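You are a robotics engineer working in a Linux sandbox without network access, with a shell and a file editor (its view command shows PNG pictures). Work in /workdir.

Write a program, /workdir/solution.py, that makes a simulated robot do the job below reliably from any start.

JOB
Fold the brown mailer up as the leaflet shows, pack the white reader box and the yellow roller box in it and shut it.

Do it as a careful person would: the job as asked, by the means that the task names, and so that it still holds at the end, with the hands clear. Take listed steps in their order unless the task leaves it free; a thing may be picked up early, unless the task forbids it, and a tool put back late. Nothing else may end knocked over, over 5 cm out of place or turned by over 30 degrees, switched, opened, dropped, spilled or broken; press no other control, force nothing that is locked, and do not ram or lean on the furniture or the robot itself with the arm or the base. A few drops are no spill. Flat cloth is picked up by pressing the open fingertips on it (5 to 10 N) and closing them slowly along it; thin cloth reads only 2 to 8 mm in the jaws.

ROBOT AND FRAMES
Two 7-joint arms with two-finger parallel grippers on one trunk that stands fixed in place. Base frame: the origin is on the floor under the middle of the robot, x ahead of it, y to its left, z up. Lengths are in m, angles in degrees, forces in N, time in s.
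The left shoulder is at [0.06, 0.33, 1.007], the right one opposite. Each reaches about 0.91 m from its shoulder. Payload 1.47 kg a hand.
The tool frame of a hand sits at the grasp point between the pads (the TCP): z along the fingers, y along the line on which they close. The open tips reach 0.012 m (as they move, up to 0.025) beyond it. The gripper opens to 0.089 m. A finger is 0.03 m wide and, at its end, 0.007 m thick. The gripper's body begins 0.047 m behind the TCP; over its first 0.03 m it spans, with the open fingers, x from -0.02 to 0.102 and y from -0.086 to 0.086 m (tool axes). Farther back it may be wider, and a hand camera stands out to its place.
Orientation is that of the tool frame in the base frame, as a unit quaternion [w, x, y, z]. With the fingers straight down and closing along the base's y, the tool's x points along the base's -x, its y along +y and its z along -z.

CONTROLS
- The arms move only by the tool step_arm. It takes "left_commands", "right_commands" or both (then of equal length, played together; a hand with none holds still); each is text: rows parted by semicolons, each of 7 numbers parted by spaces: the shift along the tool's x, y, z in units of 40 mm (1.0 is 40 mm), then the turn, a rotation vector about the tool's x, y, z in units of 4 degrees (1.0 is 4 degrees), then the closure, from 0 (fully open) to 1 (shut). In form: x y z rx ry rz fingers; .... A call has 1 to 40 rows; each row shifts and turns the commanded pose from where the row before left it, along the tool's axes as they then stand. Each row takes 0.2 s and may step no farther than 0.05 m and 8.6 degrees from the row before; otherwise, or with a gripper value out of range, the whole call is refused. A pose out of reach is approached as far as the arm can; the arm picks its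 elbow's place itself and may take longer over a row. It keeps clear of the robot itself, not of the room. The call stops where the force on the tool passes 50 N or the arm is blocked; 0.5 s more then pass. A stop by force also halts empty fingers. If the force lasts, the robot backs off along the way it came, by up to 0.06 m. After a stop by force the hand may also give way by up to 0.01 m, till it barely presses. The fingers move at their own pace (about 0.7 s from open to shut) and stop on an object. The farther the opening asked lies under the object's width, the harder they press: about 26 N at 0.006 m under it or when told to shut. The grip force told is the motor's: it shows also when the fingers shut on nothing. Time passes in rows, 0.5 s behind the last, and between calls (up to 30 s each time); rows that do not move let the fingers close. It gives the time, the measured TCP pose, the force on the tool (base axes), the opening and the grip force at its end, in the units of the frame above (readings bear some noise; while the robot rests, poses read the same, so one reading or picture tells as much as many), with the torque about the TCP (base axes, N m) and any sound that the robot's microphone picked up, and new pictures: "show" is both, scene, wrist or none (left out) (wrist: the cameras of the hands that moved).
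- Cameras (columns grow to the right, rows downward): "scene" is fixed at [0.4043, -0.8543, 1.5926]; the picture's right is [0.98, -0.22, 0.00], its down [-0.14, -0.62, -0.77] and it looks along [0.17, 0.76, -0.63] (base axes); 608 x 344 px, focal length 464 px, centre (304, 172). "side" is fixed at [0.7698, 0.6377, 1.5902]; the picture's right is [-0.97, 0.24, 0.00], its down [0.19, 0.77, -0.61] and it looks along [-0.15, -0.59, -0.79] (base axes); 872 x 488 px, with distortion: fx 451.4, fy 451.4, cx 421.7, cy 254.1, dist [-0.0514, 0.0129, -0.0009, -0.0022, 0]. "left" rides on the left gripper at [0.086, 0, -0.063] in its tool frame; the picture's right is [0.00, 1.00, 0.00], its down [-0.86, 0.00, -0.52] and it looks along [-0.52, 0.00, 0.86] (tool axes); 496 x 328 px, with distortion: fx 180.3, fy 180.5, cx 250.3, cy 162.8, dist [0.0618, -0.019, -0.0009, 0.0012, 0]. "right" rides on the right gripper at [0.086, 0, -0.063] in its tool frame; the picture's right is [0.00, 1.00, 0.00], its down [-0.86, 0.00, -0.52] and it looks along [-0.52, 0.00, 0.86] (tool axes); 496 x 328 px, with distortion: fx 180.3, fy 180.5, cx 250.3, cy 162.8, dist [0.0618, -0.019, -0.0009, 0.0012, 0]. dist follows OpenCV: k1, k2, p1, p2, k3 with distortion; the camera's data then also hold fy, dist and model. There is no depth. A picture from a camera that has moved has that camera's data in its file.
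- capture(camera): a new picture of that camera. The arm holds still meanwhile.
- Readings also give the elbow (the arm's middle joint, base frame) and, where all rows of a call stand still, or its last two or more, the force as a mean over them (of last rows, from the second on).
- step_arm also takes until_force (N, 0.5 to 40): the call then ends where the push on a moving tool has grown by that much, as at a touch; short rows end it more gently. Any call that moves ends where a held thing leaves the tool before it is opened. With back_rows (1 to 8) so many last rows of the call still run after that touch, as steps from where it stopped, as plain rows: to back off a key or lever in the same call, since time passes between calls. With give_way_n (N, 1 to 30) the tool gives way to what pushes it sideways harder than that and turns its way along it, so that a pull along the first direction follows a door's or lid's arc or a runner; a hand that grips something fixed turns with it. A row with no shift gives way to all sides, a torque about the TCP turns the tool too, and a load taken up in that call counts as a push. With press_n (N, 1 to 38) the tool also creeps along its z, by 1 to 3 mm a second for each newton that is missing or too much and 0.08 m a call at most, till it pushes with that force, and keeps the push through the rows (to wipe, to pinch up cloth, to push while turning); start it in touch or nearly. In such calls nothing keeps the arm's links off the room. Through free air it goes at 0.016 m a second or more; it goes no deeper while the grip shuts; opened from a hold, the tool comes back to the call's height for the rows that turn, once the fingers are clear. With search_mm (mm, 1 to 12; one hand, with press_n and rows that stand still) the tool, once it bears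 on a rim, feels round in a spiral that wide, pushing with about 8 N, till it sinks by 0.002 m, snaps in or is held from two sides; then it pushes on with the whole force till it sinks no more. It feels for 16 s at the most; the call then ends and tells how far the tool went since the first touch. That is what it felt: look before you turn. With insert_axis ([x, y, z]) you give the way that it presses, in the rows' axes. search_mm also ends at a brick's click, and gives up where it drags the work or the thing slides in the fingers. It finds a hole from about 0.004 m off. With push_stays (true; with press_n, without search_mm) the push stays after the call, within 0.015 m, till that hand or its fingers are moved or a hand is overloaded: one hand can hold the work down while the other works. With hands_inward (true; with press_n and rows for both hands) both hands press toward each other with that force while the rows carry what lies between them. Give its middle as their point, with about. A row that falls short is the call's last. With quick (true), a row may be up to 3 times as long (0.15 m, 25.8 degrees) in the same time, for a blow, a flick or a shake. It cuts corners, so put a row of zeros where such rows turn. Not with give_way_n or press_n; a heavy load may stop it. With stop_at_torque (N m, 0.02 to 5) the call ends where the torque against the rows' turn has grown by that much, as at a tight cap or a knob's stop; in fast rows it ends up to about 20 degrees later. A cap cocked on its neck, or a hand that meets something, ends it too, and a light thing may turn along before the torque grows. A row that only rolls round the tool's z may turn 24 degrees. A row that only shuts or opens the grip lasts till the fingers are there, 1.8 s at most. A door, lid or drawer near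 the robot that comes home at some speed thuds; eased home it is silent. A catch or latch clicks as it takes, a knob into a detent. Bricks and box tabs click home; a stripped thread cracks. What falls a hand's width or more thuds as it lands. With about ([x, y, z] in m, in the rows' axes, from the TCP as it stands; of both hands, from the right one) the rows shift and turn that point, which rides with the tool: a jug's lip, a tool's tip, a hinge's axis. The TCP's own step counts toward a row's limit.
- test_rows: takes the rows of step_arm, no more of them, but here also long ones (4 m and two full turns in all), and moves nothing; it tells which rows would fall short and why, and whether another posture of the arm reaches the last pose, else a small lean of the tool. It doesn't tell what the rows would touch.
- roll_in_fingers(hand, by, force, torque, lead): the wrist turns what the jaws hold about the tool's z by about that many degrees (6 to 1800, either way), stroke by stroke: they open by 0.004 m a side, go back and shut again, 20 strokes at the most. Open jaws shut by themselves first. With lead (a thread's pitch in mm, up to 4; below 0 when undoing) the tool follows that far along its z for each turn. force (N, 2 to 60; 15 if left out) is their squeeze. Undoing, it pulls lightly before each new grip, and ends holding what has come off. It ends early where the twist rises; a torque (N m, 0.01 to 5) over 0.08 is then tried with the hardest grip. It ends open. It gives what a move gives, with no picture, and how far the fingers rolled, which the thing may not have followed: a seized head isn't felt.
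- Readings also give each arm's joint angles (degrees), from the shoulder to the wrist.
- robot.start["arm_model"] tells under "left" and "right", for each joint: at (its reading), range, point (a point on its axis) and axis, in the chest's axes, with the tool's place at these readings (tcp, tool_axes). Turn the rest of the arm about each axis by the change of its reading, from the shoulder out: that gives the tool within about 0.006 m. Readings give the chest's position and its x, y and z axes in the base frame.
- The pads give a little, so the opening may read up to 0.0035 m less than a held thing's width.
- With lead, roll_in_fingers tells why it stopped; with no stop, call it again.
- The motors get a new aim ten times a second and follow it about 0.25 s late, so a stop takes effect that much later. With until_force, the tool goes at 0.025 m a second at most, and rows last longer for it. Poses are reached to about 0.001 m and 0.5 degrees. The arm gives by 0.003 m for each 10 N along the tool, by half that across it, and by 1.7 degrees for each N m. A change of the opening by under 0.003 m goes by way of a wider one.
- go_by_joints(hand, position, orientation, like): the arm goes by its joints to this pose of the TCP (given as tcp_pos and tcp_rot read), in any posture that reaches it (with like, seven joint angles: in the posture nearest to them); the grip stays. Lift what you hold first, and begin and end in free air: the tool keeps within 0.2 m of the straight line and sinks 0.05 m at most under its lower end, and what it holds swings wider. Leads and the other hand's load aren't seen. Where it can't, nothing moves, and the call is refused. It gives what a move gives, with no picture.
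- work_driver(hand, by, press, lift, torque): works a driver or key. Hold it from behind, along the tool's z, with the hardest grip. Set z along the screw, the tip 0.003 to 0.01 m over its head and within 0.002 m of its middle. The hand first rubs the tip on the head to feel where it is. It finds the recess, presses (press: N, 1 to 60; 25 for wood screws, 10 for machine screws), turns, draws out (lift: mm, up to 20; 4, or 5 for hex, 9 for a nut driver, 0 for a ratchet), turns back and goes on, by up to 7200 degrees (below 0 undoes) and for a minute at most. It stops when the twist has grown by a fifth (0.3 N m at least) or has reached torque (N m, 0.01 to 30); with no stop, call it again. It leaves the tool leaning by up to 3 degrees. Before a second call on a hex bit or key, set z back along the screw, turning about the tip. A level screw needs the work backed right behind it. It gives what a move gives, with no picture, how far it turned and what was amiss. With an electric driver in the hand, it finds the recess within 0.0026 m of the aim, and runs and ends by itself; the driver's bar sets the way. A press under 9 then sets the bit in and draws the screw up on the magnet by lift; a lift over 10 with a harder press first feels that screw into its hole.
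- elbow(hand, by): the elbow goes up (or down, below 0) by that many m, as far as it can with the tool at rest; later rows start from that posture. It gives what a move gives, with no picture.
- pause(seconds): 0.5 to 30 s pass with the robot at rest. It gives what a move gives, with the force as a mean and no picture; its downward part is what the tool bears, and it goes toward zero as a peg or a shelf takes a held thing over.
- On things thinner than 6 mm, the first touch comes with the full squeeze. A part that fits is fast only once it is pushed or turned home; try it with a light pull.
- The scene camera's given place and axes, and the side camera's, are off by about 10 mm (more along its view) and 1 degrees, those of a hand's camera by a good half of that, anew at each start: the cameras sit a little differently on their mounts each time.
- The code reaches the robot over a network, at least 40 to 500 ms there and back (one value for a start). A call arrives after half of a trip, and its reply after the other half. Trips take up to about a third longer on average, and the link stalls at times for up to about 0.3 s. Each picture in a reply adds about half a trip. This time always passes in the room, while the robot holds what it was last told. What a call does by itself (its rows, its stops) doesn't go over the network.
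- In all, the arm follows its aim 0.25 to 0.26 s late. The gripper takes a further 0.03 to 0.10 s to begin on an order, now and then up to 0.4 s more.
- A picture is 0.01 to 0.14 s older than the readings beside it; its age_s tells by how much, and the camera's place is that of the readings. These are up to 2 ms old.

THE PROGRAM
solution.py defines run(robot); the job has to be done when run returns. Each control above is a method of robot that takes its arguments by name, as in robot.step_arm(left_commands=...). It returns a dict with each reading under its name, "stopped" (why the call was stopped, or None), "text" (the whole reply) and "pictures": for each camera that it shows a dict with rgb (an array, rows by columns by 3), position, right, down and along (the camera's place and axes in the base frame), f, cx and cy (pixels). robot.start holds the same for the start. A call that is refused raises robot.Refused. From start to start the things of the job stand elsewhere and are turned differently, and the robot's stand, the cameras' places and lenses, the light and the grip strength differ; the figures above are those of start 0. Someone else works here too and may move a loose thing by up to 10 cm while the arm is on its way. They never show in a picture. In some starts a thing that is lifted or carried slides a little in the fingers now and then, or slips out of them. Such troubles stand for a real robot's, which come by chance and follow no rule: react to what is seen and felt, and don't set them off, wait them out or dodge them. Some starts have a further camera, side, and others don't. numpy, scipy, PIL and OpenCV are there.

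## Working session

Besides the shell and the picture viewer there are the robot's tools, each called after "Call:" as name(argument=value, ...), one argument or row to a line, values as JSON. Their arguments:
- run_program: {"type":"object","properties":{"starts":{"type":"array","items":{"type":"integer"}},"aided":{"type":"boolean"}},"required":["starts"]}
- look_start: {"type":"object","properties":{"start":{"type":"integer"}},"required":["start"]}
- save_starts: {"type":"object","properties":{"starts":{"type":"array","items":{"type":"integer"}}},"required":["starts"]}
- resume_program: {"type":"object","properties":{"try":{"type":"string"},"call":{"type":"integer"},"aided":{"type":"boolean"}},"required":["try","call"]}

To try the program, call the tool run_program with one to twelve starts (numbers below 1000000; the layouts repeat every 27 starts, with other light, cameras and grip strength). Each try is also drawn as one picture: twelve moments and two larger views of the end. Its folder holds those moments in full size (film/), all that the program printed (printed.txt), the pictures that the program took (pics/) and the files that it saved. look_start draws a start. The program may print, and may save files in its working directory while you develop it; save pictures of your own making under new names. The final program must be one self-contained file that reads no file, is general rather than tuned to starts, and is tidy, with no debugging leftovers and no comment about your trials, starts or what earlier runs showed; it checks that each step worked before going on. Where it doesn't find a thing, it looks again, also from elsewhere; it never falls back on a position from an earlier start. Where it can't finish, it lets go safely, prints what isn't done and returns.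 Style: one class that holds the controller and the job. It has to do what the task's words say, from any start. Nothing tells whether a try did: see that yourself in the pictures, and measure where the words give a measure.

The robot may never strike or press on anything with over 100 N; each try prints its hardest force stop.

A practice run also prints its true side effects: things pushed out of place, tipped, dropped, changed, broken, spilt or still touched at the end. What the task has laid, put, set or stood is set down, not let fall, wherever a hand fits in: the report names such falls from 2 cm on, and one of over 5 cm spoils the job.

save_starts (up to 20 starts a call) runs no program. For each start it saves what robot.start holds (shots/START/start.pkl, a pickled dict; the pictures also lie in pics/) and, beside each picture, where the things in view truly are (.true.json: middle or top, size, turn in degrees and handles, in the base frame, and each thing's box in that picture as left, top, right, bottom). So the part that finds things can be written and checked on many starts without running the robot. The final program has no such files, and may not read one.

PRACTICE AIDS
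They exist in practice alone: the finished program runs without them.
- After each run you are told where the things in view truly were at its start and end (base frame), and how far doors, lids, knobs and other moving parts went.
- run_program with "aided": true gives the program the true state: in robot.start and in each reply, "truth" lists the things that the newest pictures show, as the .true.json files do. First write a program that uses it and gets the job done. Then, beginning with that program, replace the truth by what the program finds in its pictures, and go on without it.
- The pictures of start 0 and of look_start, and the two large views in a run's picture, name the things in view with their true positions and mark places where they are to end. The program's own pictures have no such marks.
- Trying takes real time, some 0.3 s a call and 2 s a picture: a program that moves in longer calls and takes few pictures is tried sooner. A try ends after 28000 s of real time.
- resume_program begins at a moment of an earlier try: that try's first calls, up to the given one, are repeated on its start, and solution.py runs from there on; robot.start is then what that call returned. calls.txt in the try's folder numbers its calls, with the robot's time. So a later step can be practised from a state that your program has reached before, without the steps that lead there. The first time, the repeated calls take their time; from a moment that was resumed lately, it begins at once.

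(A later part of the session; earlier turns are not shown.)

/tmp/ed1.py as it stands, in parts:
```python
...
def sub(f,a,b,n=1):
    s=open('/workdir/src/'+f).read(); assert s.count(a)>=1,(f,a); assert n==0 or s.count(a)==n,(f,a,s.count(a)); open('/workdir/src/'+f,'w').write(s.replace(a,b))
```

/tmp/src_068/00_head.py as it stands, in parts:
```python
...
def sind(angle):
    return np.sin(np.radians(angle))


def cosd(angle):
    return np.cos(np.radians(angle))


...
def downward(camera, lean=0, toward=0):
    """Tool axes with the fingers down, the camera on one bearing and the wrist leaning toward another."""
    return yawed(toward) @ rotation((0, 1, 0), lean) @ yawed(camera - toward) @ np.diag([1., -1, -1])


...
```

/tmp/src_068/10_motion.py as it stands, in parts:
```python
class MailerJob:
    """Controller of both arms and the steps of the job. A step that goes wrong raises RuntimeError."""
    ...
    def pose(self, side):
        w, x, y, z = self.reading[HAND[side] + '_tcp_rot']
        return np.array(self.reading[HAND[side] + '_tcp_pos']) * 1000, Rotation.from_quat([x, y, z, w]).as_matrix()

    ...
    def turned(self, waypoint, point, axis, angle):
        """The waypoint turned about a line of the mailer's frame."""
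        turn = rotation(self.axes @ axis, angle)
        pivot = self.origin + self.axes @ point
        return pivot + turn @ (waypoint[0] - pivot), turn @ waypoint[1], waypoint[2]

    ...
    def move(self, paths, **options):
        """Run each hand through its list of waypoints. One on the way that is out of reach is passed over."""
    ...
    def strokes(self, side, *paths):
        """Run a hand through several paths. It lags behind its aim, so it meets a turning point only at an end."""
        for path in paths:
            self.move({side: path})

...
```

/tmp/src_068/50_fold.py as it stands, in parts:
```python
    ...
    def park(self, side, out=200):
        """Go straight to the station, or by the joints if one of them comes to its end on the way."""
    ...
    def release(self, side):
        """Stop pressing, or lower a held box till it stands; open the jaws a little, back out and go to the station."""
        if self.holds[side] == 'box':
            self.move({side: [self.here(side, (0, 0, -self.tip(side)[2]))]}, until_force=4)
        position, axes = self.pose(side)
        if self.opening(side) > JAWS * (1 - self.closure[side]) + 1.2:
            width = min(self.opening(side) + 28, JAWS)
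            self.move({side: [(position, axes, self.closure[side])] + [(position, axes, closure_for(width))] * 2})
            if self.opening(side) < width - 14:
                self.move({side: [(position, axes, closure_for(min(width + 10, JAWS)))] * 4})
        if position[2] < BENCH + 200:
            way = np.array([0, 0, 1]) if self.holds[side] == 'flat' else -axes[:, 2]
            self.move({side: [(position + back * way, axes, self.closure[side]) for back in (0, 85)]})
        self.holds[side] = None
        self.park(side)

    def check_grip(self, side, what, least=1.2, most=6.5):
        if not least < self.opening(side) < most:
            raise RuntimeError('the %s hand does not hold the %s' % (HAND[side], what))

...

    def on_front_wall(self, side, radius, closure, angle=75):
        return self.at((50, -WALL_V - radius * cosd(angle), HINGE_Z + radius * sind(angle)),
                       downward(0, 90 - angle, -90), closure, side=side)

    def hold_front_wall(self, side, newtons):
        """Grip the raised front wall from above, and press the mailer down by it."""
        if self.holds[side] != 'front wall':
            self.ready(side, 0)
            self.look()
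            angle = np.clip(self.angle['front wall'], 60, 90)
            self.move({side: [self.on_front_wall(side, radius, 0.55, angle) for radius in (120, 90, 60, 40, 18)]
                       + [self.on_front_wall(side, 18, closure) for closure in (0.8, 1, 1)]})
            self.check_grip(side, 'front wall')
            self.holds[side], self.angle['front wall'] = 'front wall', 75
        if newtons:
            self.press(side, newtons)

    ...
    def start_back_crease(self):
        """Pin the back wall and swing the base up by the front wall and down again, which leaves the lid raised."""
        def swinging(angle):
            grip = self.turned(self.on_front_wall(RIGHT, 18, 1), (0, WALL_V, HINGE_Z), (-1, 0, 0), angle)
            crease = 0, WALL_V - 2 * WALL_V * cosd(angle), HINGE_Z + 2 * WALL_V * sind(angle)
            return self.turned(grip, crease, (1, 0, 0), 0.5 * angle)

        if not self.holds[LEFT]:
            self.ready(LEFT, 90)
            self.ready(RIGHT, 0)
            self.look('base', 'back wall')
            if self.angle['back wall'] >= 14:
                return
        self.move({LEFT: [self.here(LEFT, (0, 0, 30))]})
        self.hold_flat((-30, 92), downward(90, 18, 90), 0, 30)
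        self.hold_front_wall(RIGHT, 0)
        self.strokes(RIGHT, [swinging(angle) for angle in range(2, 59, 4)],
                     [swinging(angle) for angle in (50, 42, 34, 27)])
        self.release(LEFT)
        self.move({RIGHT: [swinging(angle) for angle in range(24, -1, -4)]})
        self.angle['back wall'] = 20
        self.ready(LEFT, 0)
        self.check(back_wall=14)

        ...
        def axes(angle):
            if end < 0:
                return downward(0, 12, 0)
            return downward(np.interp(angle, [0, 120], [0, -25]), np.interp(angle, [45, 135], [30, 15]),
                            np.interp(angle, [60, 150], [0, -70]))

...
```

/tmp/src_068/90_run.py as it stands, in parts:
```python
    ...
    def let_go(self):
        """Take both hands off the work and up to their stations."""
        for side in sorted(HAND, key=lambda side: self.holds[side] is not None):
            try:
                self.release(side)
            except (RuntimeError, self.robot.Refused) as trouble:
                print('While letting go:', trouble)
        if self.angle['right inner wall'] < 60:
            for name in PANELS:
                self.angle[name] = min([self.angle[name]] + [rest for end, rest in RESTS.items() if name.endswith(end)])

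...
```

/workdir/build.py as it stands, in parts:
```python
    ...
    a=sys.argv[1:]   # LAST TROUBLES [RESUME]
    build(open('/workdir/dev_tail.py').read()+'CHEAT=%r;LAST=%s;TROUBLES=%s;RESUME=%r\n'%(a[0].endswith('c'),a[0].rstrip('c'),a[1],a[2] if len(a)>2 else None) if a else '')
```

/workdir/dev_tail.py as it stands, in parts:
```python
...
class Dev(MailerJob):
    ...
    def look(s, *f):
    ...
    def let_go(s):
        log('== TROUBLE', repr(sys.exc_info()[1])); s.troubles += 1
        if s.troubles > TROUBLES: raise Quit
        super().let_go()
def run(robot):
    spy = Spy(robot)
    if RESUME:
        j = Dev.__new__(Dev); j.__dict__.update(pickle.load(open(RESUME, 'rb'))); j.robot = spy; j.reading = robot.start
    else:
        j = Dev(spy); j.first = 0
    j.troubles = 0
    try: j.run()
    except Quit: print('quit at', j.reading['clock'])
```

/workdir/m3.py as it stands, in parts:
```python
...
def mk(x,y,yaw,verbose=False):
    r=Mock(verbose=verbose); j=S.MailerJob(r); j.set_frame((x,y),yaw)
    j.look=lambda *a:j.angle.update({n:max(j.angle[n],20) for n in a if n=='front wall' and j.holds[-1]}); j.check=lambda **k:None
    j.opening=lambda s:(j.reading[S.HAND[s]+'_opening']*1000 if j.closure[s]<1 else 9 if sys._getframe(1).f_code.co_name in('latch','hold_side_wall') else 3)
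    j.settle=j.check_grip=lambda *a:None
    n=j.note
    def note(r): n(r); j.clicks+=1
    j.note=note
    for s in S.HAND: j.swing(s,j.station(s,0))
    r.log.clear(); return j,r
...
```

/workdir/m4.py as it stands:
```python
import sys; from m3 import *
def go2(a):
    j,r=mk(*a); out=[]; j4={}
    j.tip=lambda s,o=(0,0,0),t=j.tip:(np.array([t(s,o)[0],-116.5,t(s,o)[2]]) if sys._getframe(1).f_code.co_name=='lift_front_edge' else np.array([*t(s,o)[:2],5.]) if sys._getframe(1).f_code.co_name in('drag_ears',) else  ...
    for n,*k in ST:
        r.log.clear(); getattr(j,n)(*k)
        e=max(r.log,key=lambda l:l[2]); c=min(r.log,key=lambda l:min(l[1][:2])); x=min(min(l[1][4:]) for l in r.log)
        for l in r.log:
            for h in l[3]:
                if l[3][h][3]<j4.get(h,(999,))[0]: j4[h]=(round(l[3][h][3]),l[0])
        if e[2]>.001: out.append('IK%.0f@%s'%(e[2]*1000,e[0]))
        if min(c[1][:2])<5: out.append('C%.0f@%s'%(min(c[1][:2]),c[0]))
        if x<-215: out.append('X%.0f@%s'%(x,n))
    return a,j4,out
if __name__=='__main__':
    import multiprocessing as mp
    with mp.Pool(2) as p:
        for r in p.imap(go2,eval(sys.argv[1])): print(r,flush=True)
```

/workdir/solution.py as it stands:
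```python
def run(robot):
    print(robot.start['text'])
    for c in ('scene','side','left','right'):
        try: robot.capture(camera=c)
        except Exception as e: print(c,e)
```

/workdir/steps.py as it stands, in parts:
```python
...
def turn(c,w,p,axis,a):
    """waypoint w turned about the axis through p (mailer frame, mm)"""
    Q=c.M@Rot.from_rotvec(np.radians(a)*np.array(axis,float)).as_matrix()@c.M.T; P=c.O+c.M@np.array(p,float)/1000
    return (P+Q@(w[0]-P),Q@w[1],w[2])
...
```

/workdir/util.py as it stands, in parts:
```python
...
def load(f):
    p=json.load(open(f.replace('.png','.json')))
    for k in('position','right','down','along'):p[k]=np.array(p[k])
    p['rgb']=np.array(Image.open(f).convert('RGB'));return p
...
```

```bash
cd /workdir && cat > /tmp/e70.py <<'EOF'
exec(open('/tmp/ed1.py').read())
sub('50_fold.py','''    def on_front_wall(self, side, radius, closure, angle=75):
        return self.at((50, -WALL_V - radius * cosd(angle), HINGE_Z + radius * sind(angle)),
                       downward(0, 90 - angle, -90), closure, side=side)
''','''    def on_front_wall(self, side, radius, closure, angle=75, tipped=0):
        """Waypoint astride of the front wall at an angle, with the base tipped up about the back crease."""
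        grip = self.at((50, -WALL_V - radius * cosd(angle), HINGE_Z + radius * sind(angle)),
                       downward(0, 90 - angle, -90), closure, side=side)
        return self.turned(grip, (0, WALL_V, HINGE_Z), (-1, 0, 0), tipped)
''')
sub('50_fold.py','''            angle = np.clip(self.angle['front wall'], 60, 90)
            self.move({side: [self.on_front_wall(side, radius, 0.55, angle) for radius in (120, 90, 60, 40, 18)]
                       + [self.on_front_wall(side, 18, closure) for closure in (0.8, 1, 1)]})
''','''            angle, tipped = np.clip(self.angle['front wall'], 60, 90), self.angle['base']
            self.move({side: [self.on_front_wall(side, radius, 0.55, angle, tipped) for radius in (120, 90, 60, 40, 18)]
                       + [self.on_front_wall(side, 18, closure, 75, tipped) for closure in (0.8, 1, 1)]})
''')
sub('50_fold.py','''        def swinging(angle):
            grip = self.turned(self.on_front_wall(RIGHT, 18, 1), (0, WALL_V, HINGE_Z), (-1, 0, 0), angle)
            crease = 0, WALL_V - 2 * WALL_V * cosd(angle), HINGE_Z + 2 * WALL_V * sind(angle)
            return self.turned(grip, crease, (1, 0, 0), 0.5 * angle)
''','''        def swinging(angles):
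            return {RIGHT: [self.on_front_wall(RIGHT, 18, 1, 75 - angle / 2, angle) for angle in angles]}
''')
sub('50_fold.py','''        self.hold_front_wall(RIGHT, 0)
        self.strokes(RIGHT, [swinging(angle) for angle in range(2, 59, 4)],
                     [swinging(angle) for angle in (50, 42, 34, 27)])
        self.release(LEFT)
        self.move({RIGHT: [swinging(angle) for angle in range(24, -1, -4)]})
        self.angle['back wall'] = 20
''','''        if self.angle['back wall'] > 4:  # The crease is bent a little already, so the base has come up instead.
            self.angle['base'] = self.angle['back wall']
            self.look('base', 'back wall')
        self.hold_front_wall(RIGHT, 0)
        self.move(swinging(np.linspace(self.angle['base'] + 2, 58, 15)))
        self.angle.update({'base': 20, 'back wall': 20})
        self.check_grip(RIGHT, 'front wall', most=4.8)
        self.move(swinging((50, 42, 34, 27)))
        self.release(LEFT)
        self.move(swinging(range(24, -1, -4)), until_force=10)
        self.angle['base'] = 0
''')
EOF
python /tmp/e70.py; python - <<'EOF'
import pickle
d=pickle.load(open('/workdir/runs/069_start2024/stage2.pkl','rb'))
d['holds']={1:None,-1:None}; d['angle']['base']=20; d['angle']['back wall']=20; d['closure']={1:0.6,-1:0.0}; d['fresh']=True
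pickle.dump(d,open('/tmp/r2024.pkl','wb'))
EOF
python - <<'EOF'
s=open('/workdir/dev_tail.py').read()
if 'fresh' not in s:
    s=s.replace("j.robot = spy; j.reading = robot.start\n","j.robot = spy; j.reading = robot.start\n        if getattr(j, 'fresh', 0): j.aim = {h: j.pose(h) for h in HAND}; j.let_go = j.let_go; MailerJob.let_go(j)\n")
    s=s.replace("; j.let_go = j.let_go","")
    open('/workdir/dev_tail.py','w').write(s)
EOF
python build.py 3 3 /tmp/r2024.pkl; awk 'length>120 {print FILENAME": "FNR": "$0}' src/*.py; python m4.py "[(470,20,-90)]" 2>&1 | tail -8
```

```text
Traceback (most recent call last):
  File "/workdir/m4.py", line 18, in <module>
    for r in p.imap(go2,eval(sys.argv[1])): print(r,flush=True)
             ~~~~~~^^^^^^^^^^^^^^^^^^^^^^^
TypeError: mk.<locals>.<lambda>() got an unexpected keyword argument 'most'
```

```bash
cd /workdir && grep -n "check_grip" m3.py m4.py mock.py | head; sed -i 's/check_grip=lambda \*a:/check_grip=lambda *a,**k:/; s/check_grip *= *lambda \*a *:/check_grip=lambda *a,**k:/' m3.py m4.py; python - <<'EOF'
import pickle
d=pickle.load(open('/tmp/r2024.pkl','rb'))
d['holds']={1:'front wall',-1:'flat'}; d['closure']={1:1,-1:0.0}
pickle.dump(d,open('/tmp/r2024.pkl','wb'))
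EOF
python m4.py "[(470,20,-90)]" 2>&1 | tail -8
```

```text
m3.py:7:    j.settle=j.check_grip=lambda *a:None
((470, 20, -90), {'left': (79, 'release:926'), 'right': (77, 'strokes:362')}, [])
```

Call:
resume_program(
  try="068_start2024",
  call=60,
  aided=true,
)

```text
start 2024: the program ran to its end; ended at 245 s after 59 calls; force stops 0; side effects: none; picture: runs/075_start2024/film.png
truly, at the start (base frame, m): brown mailer middle [0.578, 0.096, 0.741], turned -93.0 degrees; white reader box middle [0.743, -0.184, 0.749], turned 39.0 degrees; brown mailer inside top [0.582, 0.095, 0.743], turned -93.0 degrees; yellow roller box middle [0.777, 0.443, 0.749], turned 89.0 degrees; cover sheet middle [0.66, 0.72, 0.776], turned 0.0 degrees
truly, at the end (base frame, m): brown mailer middle [0.516, 0.1, 0.741], turned -94.0 degrees; white reader box middle [0.743, -0.184, 0.749], turned 39.0 degrees; brown mailer inside top [0.52, 0.1, 0.743], turned -94.0 degrees; yellow roller box middle [0.777, 0.443, 0.749], turned 89.0 degrees; brown mailer right lid wing middle [0.607, -0.015, 0.85], turned to 0.4 degrees (shut 90.0, open 0.0); brown mailer left lid wing middle [0.621, 0.203, 0.85], turned to 0.7 degrees (shut 90.0, open 0.0); brown mailer left front ear middle [0.457, 0.224, 0.769], turned to -2.6 degrees (shut 90.0, open 0.0); brown mailer left inner wall middle [0.529, 0.296, 0.742], turned to 0.1 degrees (shut 90.0, open 0.0); brown mailer left wall top middle [0.527, 0.263, 0.742], turned to -0.1 degrees (shut 90.0, open 0.0); brown mailer right front ear middle [0.442, -0.015, 0.769], turned to -2.6 degrees (shut 90.0, open 0.0); brown mailer right inner wall middle [0.503, -0.095, 0.742], turned to -0.0 degrees (shut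 90.0, open 0.0); brown mailer left outer wall middle [0.525, 0.229, 0.742], turned to 0.0 degrees (shut 90.0, open 0.0); brown mailer left back ear middle [0.591, 0.216, 0.768], turned to -1.0 degrees (shut 90.0, open 0.0); brown mailer right wall top middle [0.506, -0.062, 0.742], turned to -0.0 degrees (shut 90.0, open 0.0); brown mailer right back ear middle [0.576, -0.024, 0.768], turned to -1.0 degrees (shut 90.0, open 0.0); brown mailer right outer wall middle [0.508, -0.028, 0.742], turned to 0.0 degrees (shut 90.0, open 0.0)
truly, parts that move: brown mailer back wall turns from 90 (shut) to 0 (open) degrees: 40.3 at the start, 9.1 to 139.6 on the way, 68.5 at the end; brown mailer front wall turns from 90 (shut) to 0 (open) degrees: 80 at the start, 54 to 80 on the way, 72 at the end; brown mailer right front ear turns from 90 (shut) to 0 (open) degrees: -2.7 at the start, -2.7 to -2.6 on the way, -2.6 at the end; brown mailer lid turns from 90 (shut) to 0 (open) degrees: 1.4 at the start, -0 to 2 on the way, 1.2 at the end; brown mailer left back ear turns from 90 (shut) to 0 (open) degrees: 0.3 at the start, -4.9 to 0.3 on the way, -1 at the end; brown mailer left lid wing turns from 90 (shut) to 0 (open) degrees: 0.7 at the start, 0.7 to 0.7 on the way, 0.7 at the end; brown mailer right outer wall turns from 90 (shut) to 0 (open) degrees: 0 at the start, 0 to 1.1 on the way, 0 at the end; brown mailer left outer wall turns from 90 (shut) to 0 (open) degrees: 0.7 at the start, -0 to 2.4 on the way, 0 at the end
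While letting go: the arm cannot reach far enough
Trying to start the back crease: the right hand does not hold the front wall
quit at 244.1
```

```bash
cd /workdir && python lg.py 075_start2024 0 225 all; grep -n "reach" runs/075_start2024/raw.txt | head
```

```text
133 release:921 R(51 1 114)o35 L(-28 92 6)o90 F-1,-6,30 bw12 fw72 rfe-3
134 release:926 R(50 3 125)o35
 !! right hand out of reach, approached as far as the arm can: row 2 (row 2: the arm would meet the other arm; short by 0.017 m and 0.0 degrees) 
136 release:926 L(-30 86 71)o89 lfe-3
138 release:928 L(-198 -43 211)o89
== STAGE 2 start the back crease 138.1 
139 start_bac:1024
142 start_bac:1025 R(201 -17 213)o35
143 start_bac:1025 R(201 -17 211)o35
 LOOK start_back_crease:1026 q0.97 err [ 1.2 -0.9] 0.4 at 514 100 -93.6 tilt 12 *base12/ *bw11/ 
145 start_bac:1029 L(-196 -42 241)o89
148 hold_flat:937 R(202 -18 211)o35 L(-30 90 10)o89
151 hold_flat:938 L(-29 92 7)o90 F-1,-3,29
 LOOK start_back_crease:1033 q0.96 err [ 2. -1.9] 0.4 at 513 99 -93.6 tilt 12 *base12/ *bw12/12 
158 start_bac:1035 R(50 1 114)o0 G23,2 bw9 fw60
== TROUBLE RuntimeError('the right hand does not hold the front wall') 
160 release:926 R(51 21 196)o0
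161 release:928 R(203 -17 208)o0
163 release:926 L(-31 94 83)o89
165 release:928 L(-199 -42 210)o89
166 start_bac:1024 L(-197 -42 210)o89
168 start_bac:1025 R(201 -18 210)o0
 LOOK start_back_crease:1026 q0.89 err [ 1. -1.4] 0.3 at 513 100 -93.7 tilt 10 *base7/ fw66/60 *bw7/ 
173 start_bac:1029 L(-197 -44 241)o89
176 hold_flat:937 L(-31 91 11)o89
178 hold_flat:938 R(202 -18 210)o0 L(-30 92 7)o90 F-1,-5,29
 LOOK start_back_crease:1033 q0.97 err [ 1.9 -1.6] 0.3 at 513 99 -93.7 tilt 10 *base9/ fw64/60 *bw10/10 
181 hold_fron:950
 LOOK hold_front_wall:951 q0.97 err [ 1.9 -1.5] 0.3 at 513 99 -93.7 tilt 10 fw62/60 
186 hold_fron:953 R(50 -55 38)o3 F-2,3,1 bw11 fw73
190 start_bac:1035 R(51 -4 117)o3 F7,-10,9 L(-31 92 7)o90 F-1,-2,29 bw52 fw54 low2
191 start_bac:1038 R(51 -48 71)o3 F3,-4,2 bw21 fw68
193 release:926 R(50 -44 69)o3 L(-31 89 84)o89
195 release:928 L(-200 -40 209)o89
198 start_bac:1040 R(50 -60 28)o3 fw76 bw18
 !! stopped in row 7 (right hand): the force on the tool changed by as much as was asked; the commanded pose now lies on the row's line, as far along as the tool got 
201 start_bac:1042 L(-198 -43 210)o89
 LOOK start_back_crease:1043 q0.92 err [-0.4 -0.2] 0.4 at 516 101 -93.6 tilt 0 *bw18/18 
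== STAGE 3 fold up the back wall 201.2 
203 fold_back:1058 R(52 -62 28)o3
206 hold_flat:937 L(-206 -0 8)o71 G26,0
208 hold_flat:938 L(-206 -1 3)o75 F1,-3,25 G26,12
210 release:921 R(53 -62 30)o31 G0,11 fw72
212 release:926 R(54 -81 109)o31
214 release:928 R(202 -18 208)o31
 LOOK fold_back_wall:1063 q0.93 err [ 0.8 -0.6] 0.5 at 516 99 -93.5 tilt 0 fw75/72 
220 fold_back:1064 R(202 -17 210)o31 L(-208 -1 3)o75 F2,-3,24
223 fold_back:1066 R(76 226 30)o0 G23,11
42:right hand out of reach, approached as far as the arm can: row 2 (row 2: the arm would meet the other arm; short by 0.017 m and 0.0 degrees)
```

```bash
cd /workdir && cat > /tmp/e71.py <<'EOF'
exec(open('/tmp/ed1.py').read())
sub('50_fold.py','''        self.angle.update({'base': 20, 'back wall': 20})
        self.check_grip(RIGHT, 'front wall', most=4.8)
        self.move(swinging((50, 42, 34, 27)))
        self.release(LEFT)
        self.move(swinging(range(24, -1, -4)), until_force=10)
        self.angle['base'] = 0
''','''        self.move(swinging((50, 42, 34, 27)))
        self.release(LEFT)
        self.move(swinging(range(24, -1, -4)), until_force=10)  # If the wall has slid in the jaws, it lands early.
        self.angle.update({'base': 0, 'back wall': 20})
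''')
sub('50_fold.py','''        if position[2] < BENCH + 200:
            way = np.array([0, 0, 1]) if self.holds[side] == 'flat' else -axes[:, 2]
            self.move({side: [(position + back * way, axes, self.closure[side]) for back in (0, 85)]})
        self.holds[side] = None
        self.park(side)
''','''        way = np.array([0, 0, 1]) if self.holds[side] == 'flat' else -axes[:, 2]
        self.holds[side] = None
        if position[2] < BENCH + 200:
            self.move({side: [(position + back * way, axes, self.closure[side]) for back in (0, 85)]})
        self.park(side)
''')
sub('90_run.py','''        """Take both hands off the work and up to their stations."""
        for side in sorted(HAND, key=lambda side: self.holds[side] is not None):
            try:
                self.release(side)
            except (RuntimeError, self.robot.Refused) as trouble:
                print('While letting go:', trouble)
''','''        """Take both hands off the work and up to their stations. A hand that is hindered gets a second turn."""
        left_over = set(HAND)
        for side in 2 * sorted(HAND, key=lambda side: self.holds[side] is not None):
            try:
                if side in left_over:
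                    self.release(side)
                    left_over.remove(side)
            except (RuntimeError, self.robot.Refused) as trouble:
                print('While letting go:', trouble)
''')
EOF
python /tmp/e71.py; sed -i 's/left_over/at_work/g' src/90_run.py; python build.py 99 3; awk 'length>120 {print FILENAME": "FNR": "$0}' src/*.py; python m4.py "[(470,20,-90)]" 2>&1 | tail -3
```

```text
((470, 20, -90), {'left': (79, 'release:927'), 'right': (77, 'strokes:362')}, [])
```

Call:
run_program(
  starts=[2026,2027,2028,2031,2033,2034,2036,2038,2039,2042],
  aided=true,
)

```text
start 2026: the program ran to its end; ended at 711 s after 357 calls; force stops 0; side effects: none; picture: runs/076_start2026/film.png
truly, at the start (base frame, m): brown mailer middle [0.382, -0.059, 0.741], turned -111.0 degrees; white reader box middle [0.61, -0.215, 0.752], turned 88.0 degrees; brown mailer inside top [0.385, -0.061, 0.743], turned -111.0 degrees; yellow roller box middle [0.493, 0.211, 0.749], turned 64.0 degrees; blue battery middle [0.537, -0.319, 0.749], turned -129.0 degrees; brown mailer left inner wall middle [0.453, 0.123, 0.741], turned to -0.0 degrees (shut 90.0, open 0.0); brown mailer left wall top middle [0.441, 0.092, 0.741], turned to -0.0 degrees (shut 90.0, open 0.0); brown mailer right lid wing middle [0.503, -0.224, 0.741], turned to 0.0 degrees (shut 90.0, open 0.0); brown mailer left outer wall middle [0.429, 0.061, 0.741], turned to -0.0 degrees (shut 90.0, open 0.0); spare printer module middle [0.341, 0.176, 0.756], turned -90.0 degrees; brown mailer left front ear middle [0.346, 0.084, 0.741], turned to -0.0 degrees (shut 90.0, open 0.0); brown mailer right back ear middle [0.418, -0.202, 0.741], turned to 0.0 degrees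 (shut 90.0, open 0.0); brown mailer left back ear middle [0.505, 0.021, 0.741], turned to 0.0 degrees (shut 90.0, open 0.0); green display box middle [0.365, -0.389, 0.749], turned -90.0 degrees; brown mailer lid middle [0.542, -0.122, 0.741], turned to -0.0 degrees (shut 90.0, open 0.0); brown mailer right inner wall middle [0.31, -0.242, 0.741], turned to -0.0 degrees (shut 90.0, open 0.0)
truly, at the end (base frame, m): brown mailer middle [0.418, -0.042, 0.741], turned -92.0 degrees; white reader box middle [0.419, -0.07, 0.752], turned -2.0 degrees; brown mailer inside top [0.422, -0.042, 0.743], turned -92.0 degrees; yellow roller box middle [0.422, -0.016, 0.752], turned -3.0 degrees; brown mailer right wall top middle [0.414, -0.137, 0.803], turned to 82.6 degrees (shut 90.0, open 0.0); brown mailer left wall top middle [0.422, 0.053, 0.803], turned to 82.0 degrees (shut 90.0, open 0.0); spare printer module middle [0.332, 0.175, 0.756], turned -95.0 degrees; brown mailer right outer wall middle [0.414, -0.141, 0.772], turned to 89.6 degrees (shut 90.0, open 0.0); brown mailer right lid wing middle [0.415, -0.129, 0.778], turned to 89.0 degrees (shut 90.0, open 0.0); brown mailer right inner wall middle [0.414, -0.133, 0.773], turned to 96.7 degrees (shut 90.0, open 0.0); brown mailer left front ear middle [0.39, 0.054, 0.771], turned to 89.5 degrees (shut 90.0, open 0.0); brown mailer left outer wall middle [0.422, 0.056, 0.772], turned to 89.6 degrees (shut 90.0, open 0.0); brown mailer left lid wing middle [0.422, 0.045, 0.778], turned to 89.0 degrees (shut 90.0, open 0.0); brown mailer left inner wall middle [0.422, 0.049, 0.773], turned to 97.3 degrees (shut 90.0, open 0.0); brown mailer right back ear middle [0.445, -0.138, 0.77], turned to 89.5 degrees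 (shut 90.0, open 0.0); brown mailer left back ear middle [0.453, 0.052, 0.77], turned to 89.5 degrees (shut 90.0, open 0.0)
truly, parts that move: brown mailer left inner wall turns from 90 (shut) to 0 (open) degrees: -0 at the start, -0 to 109.3 on the way, 97.3 at the end; brown mailer left wall top turns from 90 (shut) to 0 (open) degrees: -0 at the start, -0.2 to 99.1 on the way, 82 at the end; brown mailer right lid wing turns from 90 (shut) to 0 (open) degrees: 0 at the start, -15.1 to 158.3 on the way, 89 at the end; brown mailer left outer wall turns from 90 (shut) to 0 (open) degrees: -0 at the start, -0.6 to 90.7 on the way, 89.6 at the end; brown mailer left front ear turns from 90 (shut) to 0 (open) degrees: -0 at the start, -16.2 to 146.2 on the way, 89.5 at the end; brown mailer right back ear turns from 90 (shut) to 0 (open) degrees: 0 at the start, -4.9 to 148.3 on the way, 89.5 at the end; brown mailer left back ear turns from 90 (shut) to 0 (open) degrees: 0 at the start, -5 to 147.8 on the way, 89.5 at the end; brown mailer lid turns from 90 (shut) to 0 (open) degrees: -0 at the start, -4.9 to 91.2 on the way, 91.1 at the end
The mailer is folded, packed and shut.

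start 2027: the program ran to its end; ended at 610 s after 331 calls; force stops 0; side effects: none; picture: runs/076_start2027/film.png
truly, at the start (base frame, m): brown mailer middle [0.509, -0.014, 0.741], turned -93.0 degrees; white reader box middle [0.779, -0.224, 0.749], turned 12.0 degrees; brown mailer inside top [0.513, -0.014, 0.743], turned -93.0 degrees; yellow roller box middle [0.747, 0.332, 0.749], turned -137.0 degrees; brown mailer right inner wall middle [0.5, -0.21, 0.741], turned to 0.0 degrees (shut 90.0, open 0.0); brown mailer right wall top middle [0.501, -0.176, 0.741], turned to 0.0 degrees (shut 90.0, open 0.0); brown mailer right outer wall middle [0.503, -0.142, 0.741], turned to -0.0 degrees (shut 90.0, open 0.0); green display box middle [0.485, -0.333, 0.749], turned -99.0 degrees; brown mailer right front ear middle [0.418, -0.129, 0.741], turned to -0.0 degrees (shut 90.0, open 0.0); blue battery middle [0.606, -0.264, 0.749], turned -107.0 degrees; brown mailer right back ear middle [0.589, -0.137, 0.741], turned to 0.0 degrees (shut 90.0, open 0.0); brown mailer front wall middle [0.423, -0.009, 0.741], turned to 0.0 degrees (shut 90.0, open 0.0); brown mailer right lid wing middle [0.677, -0.131, 0.741], turned to 0.0 degrees (shut 90.0, open 0.0); brown mailer back wall middle [0.596, -0.018, 0.741], turned to -0.0 degrees (shut 90.0, open 0.0); brown mailer lid middle [0.682, -0.022, 0.741], turned to -0.0 degrees (shut 90.0, open 0.0); cover sheet middle [0.61, 0.62, 0.776], turned 0.0 degrees
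truly, at the end (base frame, m): brown mailer middle [0.482, -0.016, 0.741], turned -90.0 degrees; white reader box middle [0.481, -0.047, 0.752], turned 0.0 degrees; brown mailer inside top [0.486, -0.016, 0.743], turned -90.0 degrees; yellow roller box middle [0.484, 0.01, 0.752], turned -180.0 degrees; brown mailer right wall top middle [0.482, -0.112, 0.803], turned to 82.4 degrees (shut 90.0, open 0.0); brown mailer left wall top middle [0.483, 0.079, 0.803], turned to 81.6 degrees (shut 90.0, open 0.0); brown mailer right outer wall middle [0.482, -0.115, 0.772], turned to 89.6 degrees (shut 90.0, open 0.0); brown mailer right lid wing middle [0.483, -0.104, 0.778], turned to 89.0 degrees (shut 90.0, open 0.0); brown mailer right front ear middle [0.45, -0.111, 0.771], turned to 89.5 degrees (shut 90.0, open 0.0); brown mailer right inner wall middle [0.482, -0.108, 0.773], turned to 96.9 degrees (shut 90.0, open 0.0); brown mailer left outer wall middle [0.483, 0.082, 0.772], turned to 89.6 degrees (shut 90.0, open 0.0); brown mailer left lid wing middle [0.483, 0.071, 0.778], turned to 89.0 degrees (shut 90.0, open 0.0); brown mailer left front ear middle [0.451, 0.079, 0.771], turned to 89.5 degrees (shut 90.0, open 0.0); brown mailer left inner wall middle [0.483, 0.075, 0.774], turned to 97.7 degrees (shut 90.0, open 0.0); brown mailer left back ear middle [0.513, 0.079, 0.77], turned to 89.5 degrees (shut 90.0, open 0.0); green display box middle [0.485, -0.333, 0.749], turned -99.0 degrees
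truly, parts that move: brown mailer right inner wall turns from 90 (shut) to 0 (open) degrees: 0 at the start, 0 to 110 on the way, 96.9 at the end; brown mailer right wall top turns from 90 (shut) to 0 (open) degrees: 0 at the start, 0 to 98.9 on the way, 82.4 at the end; brown mailer right outer wall turns from 90 (shut) to 0 (open) degrees: -0 at the start, -0 to 90.6 on the way, 89.6 at the end; brown mailer right front ear turns from 90 (shut) to 0 (open) degrees: -0 at the start, -16.5 to 146.3 on the way, 89.5 at the end; brown mailer right back ear turns from 90 (shut) to 0 (open) degrees: 0 at the start, -4.4 to 148.6 on the way, 89.5 at the end; brown mailer front wall turns from 90 (shut) to 0 (open) degrees: 0 at the start, -0.2 to 143.4 on the way, 89.1 at the end; brown mailer right lid wing turns from 90 (shut) to 0 (open) degrees: 0 at the start, -16 to 157.8 on the way, 89 at the end; brown mailer back wall turns from 90 (shut) to 0 (open) degrees: -0 at the start, -0.1 to 139.3 on the way, 91.2 at the end
The mailer is folded, packed and shut.

start 2028: the program ran to its end; ended at 645 s after 330 calls; force stops 0; side effects: none; picture: runs/076_start2028/film.png
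truly, at the start (base frame, m): brown mailer middle [0.461, -0.008, 0.741], turned -109.0 degrees; white reader box middle [0.656, -0.273, 0.749], turned 163.0 degrees; brown mailer inside top [0.465, -0.009, 0.743], turned -109.0 degrees; yellow roller box middle [0.631, 0.191, 0.749], turned 133.0 degrees; brown mailer left front ear middle [0.42, 0.134, 0.741], turned to -0.0 degrees (shut 90.0, open 0.0); brown mailer right inner wall middle [0.396, -0.193, 0.741], turned to 0.0 degrees (shut 90.0, open 0.0); brown mailer right wall top middle [0.407, -0.162, 0.741], turned to 0.0 degrees (shut 90.0, open 0.0); brown mailer left wall top middle [0.515, 0.146, 0.741], turned to 0.0 degrees (shut 90.0, open 0.0); brown mailer left outer wall middle [0.503, 0.114, 0.741], turned to -0.0 degrees (shut 90.0, open 0.0); brown mailer left inner wall middle [0.526, 0.177, 0.741], turned to 0.0 degrees (shut 90.0, open 0.0); brown mailer right outer wall middle [0.418, -0.13, 0.741], turned to -0.0 degrees (shut 90.0, open 0.0); brown mailer right back ear middle [0.502, -0.149, 0.741], turned to 0.0 degrees (shut 90.0, open 0.0); blue battery middle [0.527, -0.248, 0.749], turned -92.0 degrees; brown mailer right front ear middle [0.34, -0.093, 0.741], turned to -0.0 degrees (shut 90.0, open 0.0); brown mailer front wall middle [0.379, 0.021, 0.741], turned to 0.0 degrees (shut 90.0, open 0.0); red keypad box middle [0.452, 0.357, 0.749], turned -69.0 degrees
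truly, at the end (base frame, m): brown mailer middle [0.441, -0.008, 0.741], turned -92.0 degrees; white reader box middle [0.439, -0.033, 0.752], turned 177.0 degrees; brown mailer inside top [0.445, -0.008, 0.743], turned -92.0 degrees; yellow roller box middle [0.447, 0.022, 0.752], turned 178.0 degrees; brown mailer right wall top middle [0.437, -0.103, 0.803], turned to 81.9 degrees (shut 90.0, open 0.0); brown mailer left wall top middle [0.444, 0.088, 0.803], turned to 81.9 degrees (shut 90.0, open 0.0); brown mailer right outer wall middle [0.437, -0.106, 0.772], turned to 89.6 degrees (shut 90.0, open 0.0); brown mailer right lid wing middle [0.438, -0.095, 0.778], turned to 89.0 degrees (shut 90.0, open 0.0); brown mailer right front ear middle [0.405, -0.101, 0.771], turned to 89.5 degrees (shut 90.0, open 0.0); brown mailer right inner wall middle [0.437, -0.099, 0.773], turned to 97.4 degrees (shut 90.0, open 0.0); brown mailer left outer wall middle [0.445, 0.091, 0.772], turned to 89.6 degrees (shut 90.0, open 0.0); brown mailer left lid wing middle [0.445, 0.08, 0.778], turned to 89.0 degrees (shut 90.0, open 0.0); brown mailer left front ear middle [0.412, 0.089, 0.771], turned to 89.5 degrees (shut 90.0, open 0.0); brown mailer left inner wall middle [0.444, 0.084, 0.773], turned to 97.4 degrees (shut 90.0, open 0.0); brown mailer right back ear middle [0.468, -0.104, 0.77], turned to 89.5 degrees (shut 90.0, open 0.0); brown mailer left back ear middle [0.475, 0.086, 0.77], turned to 89.5 degrees (shut 90.0, open 0.0)
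truly, parts that move: brown mailer left front ear turns from 90 (shut) to 0 (open) degrees: -0 at the start, -16.7 to 147.6 on the way, 89.5 at the end; brown mailer right inner wall turns from 90 (shut) to 0 (open) degrees: 0 at the start, 0 to 110.2 on the way, 97.4 at the end; brown mailer right wall top turns from 90 (shut) to 0 (open) degrees: 0 at the start, 0 to 99 on the way, 81.9 at the end; brown mailer left wall top turns from 90 (shut) to 0 (open) degrees: 0 at the start, -0.2 to 99 on the way, 81.9 at the end; brown mailer left outer wall turns from 90 (shut) to 0 (open) degrees: -0 at the start, -1.8 to 90.7 on the way, 89.6 at the end; brown mailer left inner wall turns from 90 (shut) to 0 (open) degrees: 0 at the start, 0 to 109.7 on the way, 97.4 at the end; brown mailer right outer wall turns from 90 (shut) to 0 (open) degrees: -0 at the start, -0 to 90.6 on the way, 89.6 at the end; brown mailer right back ear turns from 90 (shut) to 0 (open) degrees: 0 at the start, -4.5 to 145.9 on the way, 89.5 at the end
The mailer is folded, packed and shut.

start 2031: the program ran to its end; ended at 607 s after 331 calls; force stops 1, the hardest at 50 N; side effects: none; picture: runs/076_start2031/film.png
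truly, at the start (base frame, m): brown mailer middle [0.41, 0.093, 0.741], turned -71.0 degrees; white reader box middle [0.678, -0.098, 0.749], turned -18.0 degrees; brown mailer inside top [0.414, 0.095, 0.743], turned -71.0 degrees; yellow roller box middle [0.63, 0.405, 0.749], turned -56.0 degrees; brown mailer left wall top middle [0.358, 0.248, 0.741], turned to 0.0 degrees (shut 90.0, open 0.0); brown mailer left outer wall middle [0.369, 0.216, 0.741], turned to -0.0 degrees (shut 90.0, open 0.0); brown mailer left inner wall middle [0.347, 0.279, 0.741], turned to 0.0 degrees (shut 90.0, open 0.0); brown mailer left back ear middle [0.453, 0.234, 0.741], turned to 0.0 degrees (shut 90.0, open 0.0); brown mailer left front ear middle [0.29, 0.179, 0.741], turned to -0.0 degrees (shut 90.0, open 0.0); red keypad box middle [0.426, 0.408, 0.749], turned -116.0 degrees; brown mailer left lid wing middle [0.539, 0.253, 0.741], turned to 0.0 degrees (shut 90.0, open 0.0); brown mailer back wall middle [0.493, 0.121, 0.741], turned to -0.0 degrees (shut 90.0, open 0.0); brown mailer front wall middle [0.328, 0.065, 0.741], turned to 0.0 degrees (shut 90.0, open 0.0); spare printer module middle [0.53, 0.42, 0.756], turned -56.0 degrees; brown mailer lid middle [0.573, 0.149, 0.741], turned to -0.0 degrees (shut 90.0, open 0.0); brown mailer tuck flap middle [0.651, 0.175, 0.741], turned to -0.0 degrees (shut 90.0, open 0.0)
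truly, at the end (base frame, m): brown mailer middle [0.434, 0.067, 0.741], turned -92.0 degrees; white reader box middle [0.435, 0.039, 0.752], turned -2.0 degrees; brown mailer inside top [0.438, 0.067, 0.743], turned -92.0 degrees; yellow roller box middle [0.435, 0.092, 0.752], turned -3.0 degrees; brown mailer right wall top middle [0.431, -0.028, 0.803], turned to 82.6 degrees (shut 90.0, open 0.0); brown mailer left wall top middle [0.438, 0.162, 0.803], turned to 81.5 degrees (shut 90.0, open 0.0); brown mailer right outer wall middle [0.431, -0.031, 0.772], turned to 89.6 degrees (shut 90.0, open 0.0); brown mailer right lid wing middle [0.432, -0.02, 0.778], turned to 89.0 degrees (shut 90.0, open 0.0); brown mailer right front ear middle [0.399, -0.027, 0.771], turned to 89.5 degrees (shut 90.0, open 0.0); brown mailer right inner wall middle [0.431, -0.024, 0.773], turned to 96.6 degrees (shut 90.0, open 0.0); brown mailer left front ear middle [0.406, 0.163, 0.771], turned to 89.5 degrees (shut 90.0, open 0.0); brown mailer left outer wall middle [0.438, 0.165, 0.772], turned to 89.6 degrees (shut 90.0, open 0.0); brown mailer left lid wing middle [0.439, 0.154, 0.778], turned to 89.0 degrees (shut 90.0, open 0.0); brown mailer left inner wall middle [0.438, 0.158, 0.774], turned to 97.7 degrees (shut 90.0, open 0.0); brown mailer right back ear middle [0.462, -0.029, 0.77], turned to 89.5 degrees (shut 90.0, open 0.0); brown mailer left back ear middle [0.469, 0.161, 0.77], turned to 89.5 degrees (shut 90.0, open 0.0)
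truly, parts that move: brown mailer left wall top turns from 90 (shut) to 0 (open) degrees: 0 at the start, -0.1 to 95.7 on the way, 81.5 at the end; brown mailer left outer wall turns from 90 (shut) to 0 (open) degrees: -0 at the start, -0 to 90.7 on the way, 89.6 at the end; brown mailer left inner wall turns from 90 (shut) to 0 (open) degrees: 0 at the start, -0.3 to 110.3 on the way, 97.7 at the end; brown mailer left back ear turns from 90 (shut) to 0 (open) degrees: 0 at the start, -5.1 to 146.4 on the way, 89.5 at the end; brown mailer left front ear turns from 90 (shut) to 0 (open) degrees: -0 at the start, -13 to 148.3 on the way, 89.5 at the end; brown mailer left lid wing turns from 90 (shut) to 0 (open) degrees: 0 at the start, 0 to 155.8 on the way, 89 at the end; brown mailer back wall turns from 90 (shut) to 0 (open) degrees: -0 at the start, -0.1 to 139.7 on the way, 91.3 at the end; brown mailer front wall turns from 90 (shut) to 0 (open) degrees: 0 at the start, 0 to 141.9 on the way, 88.8 at the end
Trying to fold in the left ears: the arm was stopped: stopped in row 2 (left hand): the force on the tool passed its limit at 50 N (the readings are from after the stop); the commanded pose is now the measured one
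The mailer is folded, packed and shut.

start 2033: the program ran to its end; ended at 590 s after 335 calls; force stops 0; side effects: none; picture: runs/076_start2033/film.png
truly, at the start (base frame, m): brown mailer middle [0.346, -0.018, 0.741], turned -106.0 degrees; white reader box middle [0.62, -0.309, 0.749], turned -151.0 degrees; brown mailer inside top [0.349, -0.019, 0.743], turned -106.0 degrees; yellow roller box middle [0.616, 0.249, 0.749], turned 117.0 degrees; blue battery middle [0.515, -0.232, 0.749], turned -92.0 degrees; brown mailer right lid wing middle [0.482, -0.171, 0.741], turned to 0.0 degrees (shut 90.0, open 0.0); spare printer module middle [0.439, 0.268, 0.756], turned -81.0 degrees; brown mailer left inner wall middle [0.4, 0.171, 0.741], turned to 0.0 degrees (shut 90.0, open 0.0); brown mailer right back ear middle [0.395, -0.157, 0.741], turned to 0.0 degrees (shut 90.0, open 0.0); brown mailer left wall top middle [0.39, 0.139, 0.741], turned to 0.0 degrees (shut 90.0, open 0.0); green display box middle [0.356, -0.305, 0.749], turned -52.0 degrees; brown mailer left outer wall middle [0.381, 0.106, 0.741], turned to -0.0 degrees (shut 90.0, open 0.0); brown mailer left back ear middle [0.461, 0.074, 0.741], turned to 0.0 degrees (shut 90.0, open 0.0); brown mailer lid middle [0.511, -0.065, 0.741], turned to -0.0 degrees (shut 90.0, open 0.0); brown mailer left front ear middle [0.296, 0.121, 0.741], turned to -0.0 degrees (shut 90.0, open 0.0); brown mailer tuck flap middle [0.59, -0.088, 0.741], turned to -0.0 degrees (shut 90.0, open 0.0)
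truly, at the end (base frame, m): brown mailer middle [0.383, -0.016, 0.741], turned -94.0 degrees; white reader box middle [0.381, -0.045, 0.752], turned 176.0 degrees; brown mailer inside top [0.387, -0.016, 0.743], turned -94.0 degrees; yellow roller box middle [0.386, 0.009, 0.752], turned 175.0 degrees; brown mailer right wall top middle [0.376, -0.11, 0.803], turned to 83.2 degrees (shut 90.0, open 0.0); brown mailer left wall top middle [0.39, 0.079, 0.803], turned to 81.4 degrees (shut 90.0, open 0.0); brown mailer right outer wall middle [0.376, -0.114, 0.772], turned to 89.6 degrees (shut 90.0, open 0.0); brown mailer right lid wing middle [0.377, -0.103, 0.778], turned to 89.0 degrees (shut 90.0, open 0.0); brown mailer right inner wall middle [0.376, -0.107, 0.773], turned to 96.1 degrees (shut 90.0, open 0.0); brown mailer right front ear middle [0.344, -0.108, 0.771], turned to 89.5 degrees (shut 90.0, open 0.0); brown mailer left front ear middle [0.359, 0.082, 0.771], turned to 89.5 degrees (shut 90.0, open 0.0); brown mailer right back ear middle [0.407, -0.113, 0.77], turned to 89.5 degrees (shut 90.0, open 0.0); brown mailer left outer wall middle [0.391, 0.083, 0.772], turned to 89.6 degrees (shut 90.0, open 0.0); brown mailer left lid wing middle [0.39, 0.072, 0.778], turned to 89.0 degrees (shut 90.0, open 0.0); brown mailer left inner wall middle [0.39, 0.076, 0.774], turned to 97.9 degrees (shut 90.0, open 0.0); green display box middle [0.356, -0.305, 0.749], turned -52.0 degrees
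truly, parts that move: brown mailer right lid wing turns from 90 (shut) to 0 (open) degrees: 0 at the start, -15.2 to 158.5 on the way, 89 at the end; brown mailer left inner wall turns from 90 (shut) to 0 (open) degrees: 0 at the start, 0 to 110.1 on the way, 97.9 at the end; brown mailer right back ear turns from 90 (shut) to 0 (open) degrees: 0 at the start, -4.7 to 145.1 on the way, 89.5 at the end; brown mailer left wall top turns from 90 (shut) to 0 (open) degrees: 0 at the start, -0.1 to 95.4 on the way, 81.4 at the end; brown mailer left outer wall turns from 90 (shut) to 0 (open) degrees: -0 at the start, -0.4 to 90.9 on the way, 89.6 at the end; brown mailer left back ear turns from 90 (shut) to 0 (open) degrees: 0 at the start, -4.9 to 148 on the way, 89.5 at the end; brown mailer lid turns from 90 (shut) to 0 (open) degrees: -0 at the start, -4.5 to 91.2 on the way, 91.1 at the end; brown mailer left front ear turns from 90 (shut) to 0 (open) degrees: -0 at the start, -16.1 to 146.1 on the way, 89.5 at the end
The mailer is folded, packed and shut.

start 2034: the program ran to its end; ended at 619 s after 336 calls; force stops 0; side effects: none; picture: runs/076_start2034/film.png
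truly, at the start (base frame, m): brown mailer middle [0.462, -0.068, 0.741], turned -61.0 degrees; white reader box middle [0.686, -0.3, 0.749], turned 10.0 degrees; brown mailer inside top [0.466, -0.066, 0.743], turned -61.0 degrees; yellow roller box middle [0.681, 0.27, 0.749], turned 75.0 degrees; cover sheet middle [0.56, 0.52, 0.776], turned 0.0 degrees; sheet rest middle [0.56, 0.52, 0.757], turned 0.0 degrees; short divider middle [0.46, 0.82, 0.756], turned -90.0 degrees; short divider middle [0.43, 0.82, 0.756], turned -90.0 degrees; short divider middle [0.4, 0.82, 0.756], turned -90.0 degrees; divider rack middle [0.445, 0.82, 0.746], turned -90.0 degrees; blue battery middle [0.529, -0.416, 0.749], turned -113.0 degrees; green display box middle [0.454, -0.321, 0.749], turned -90.0 degrees
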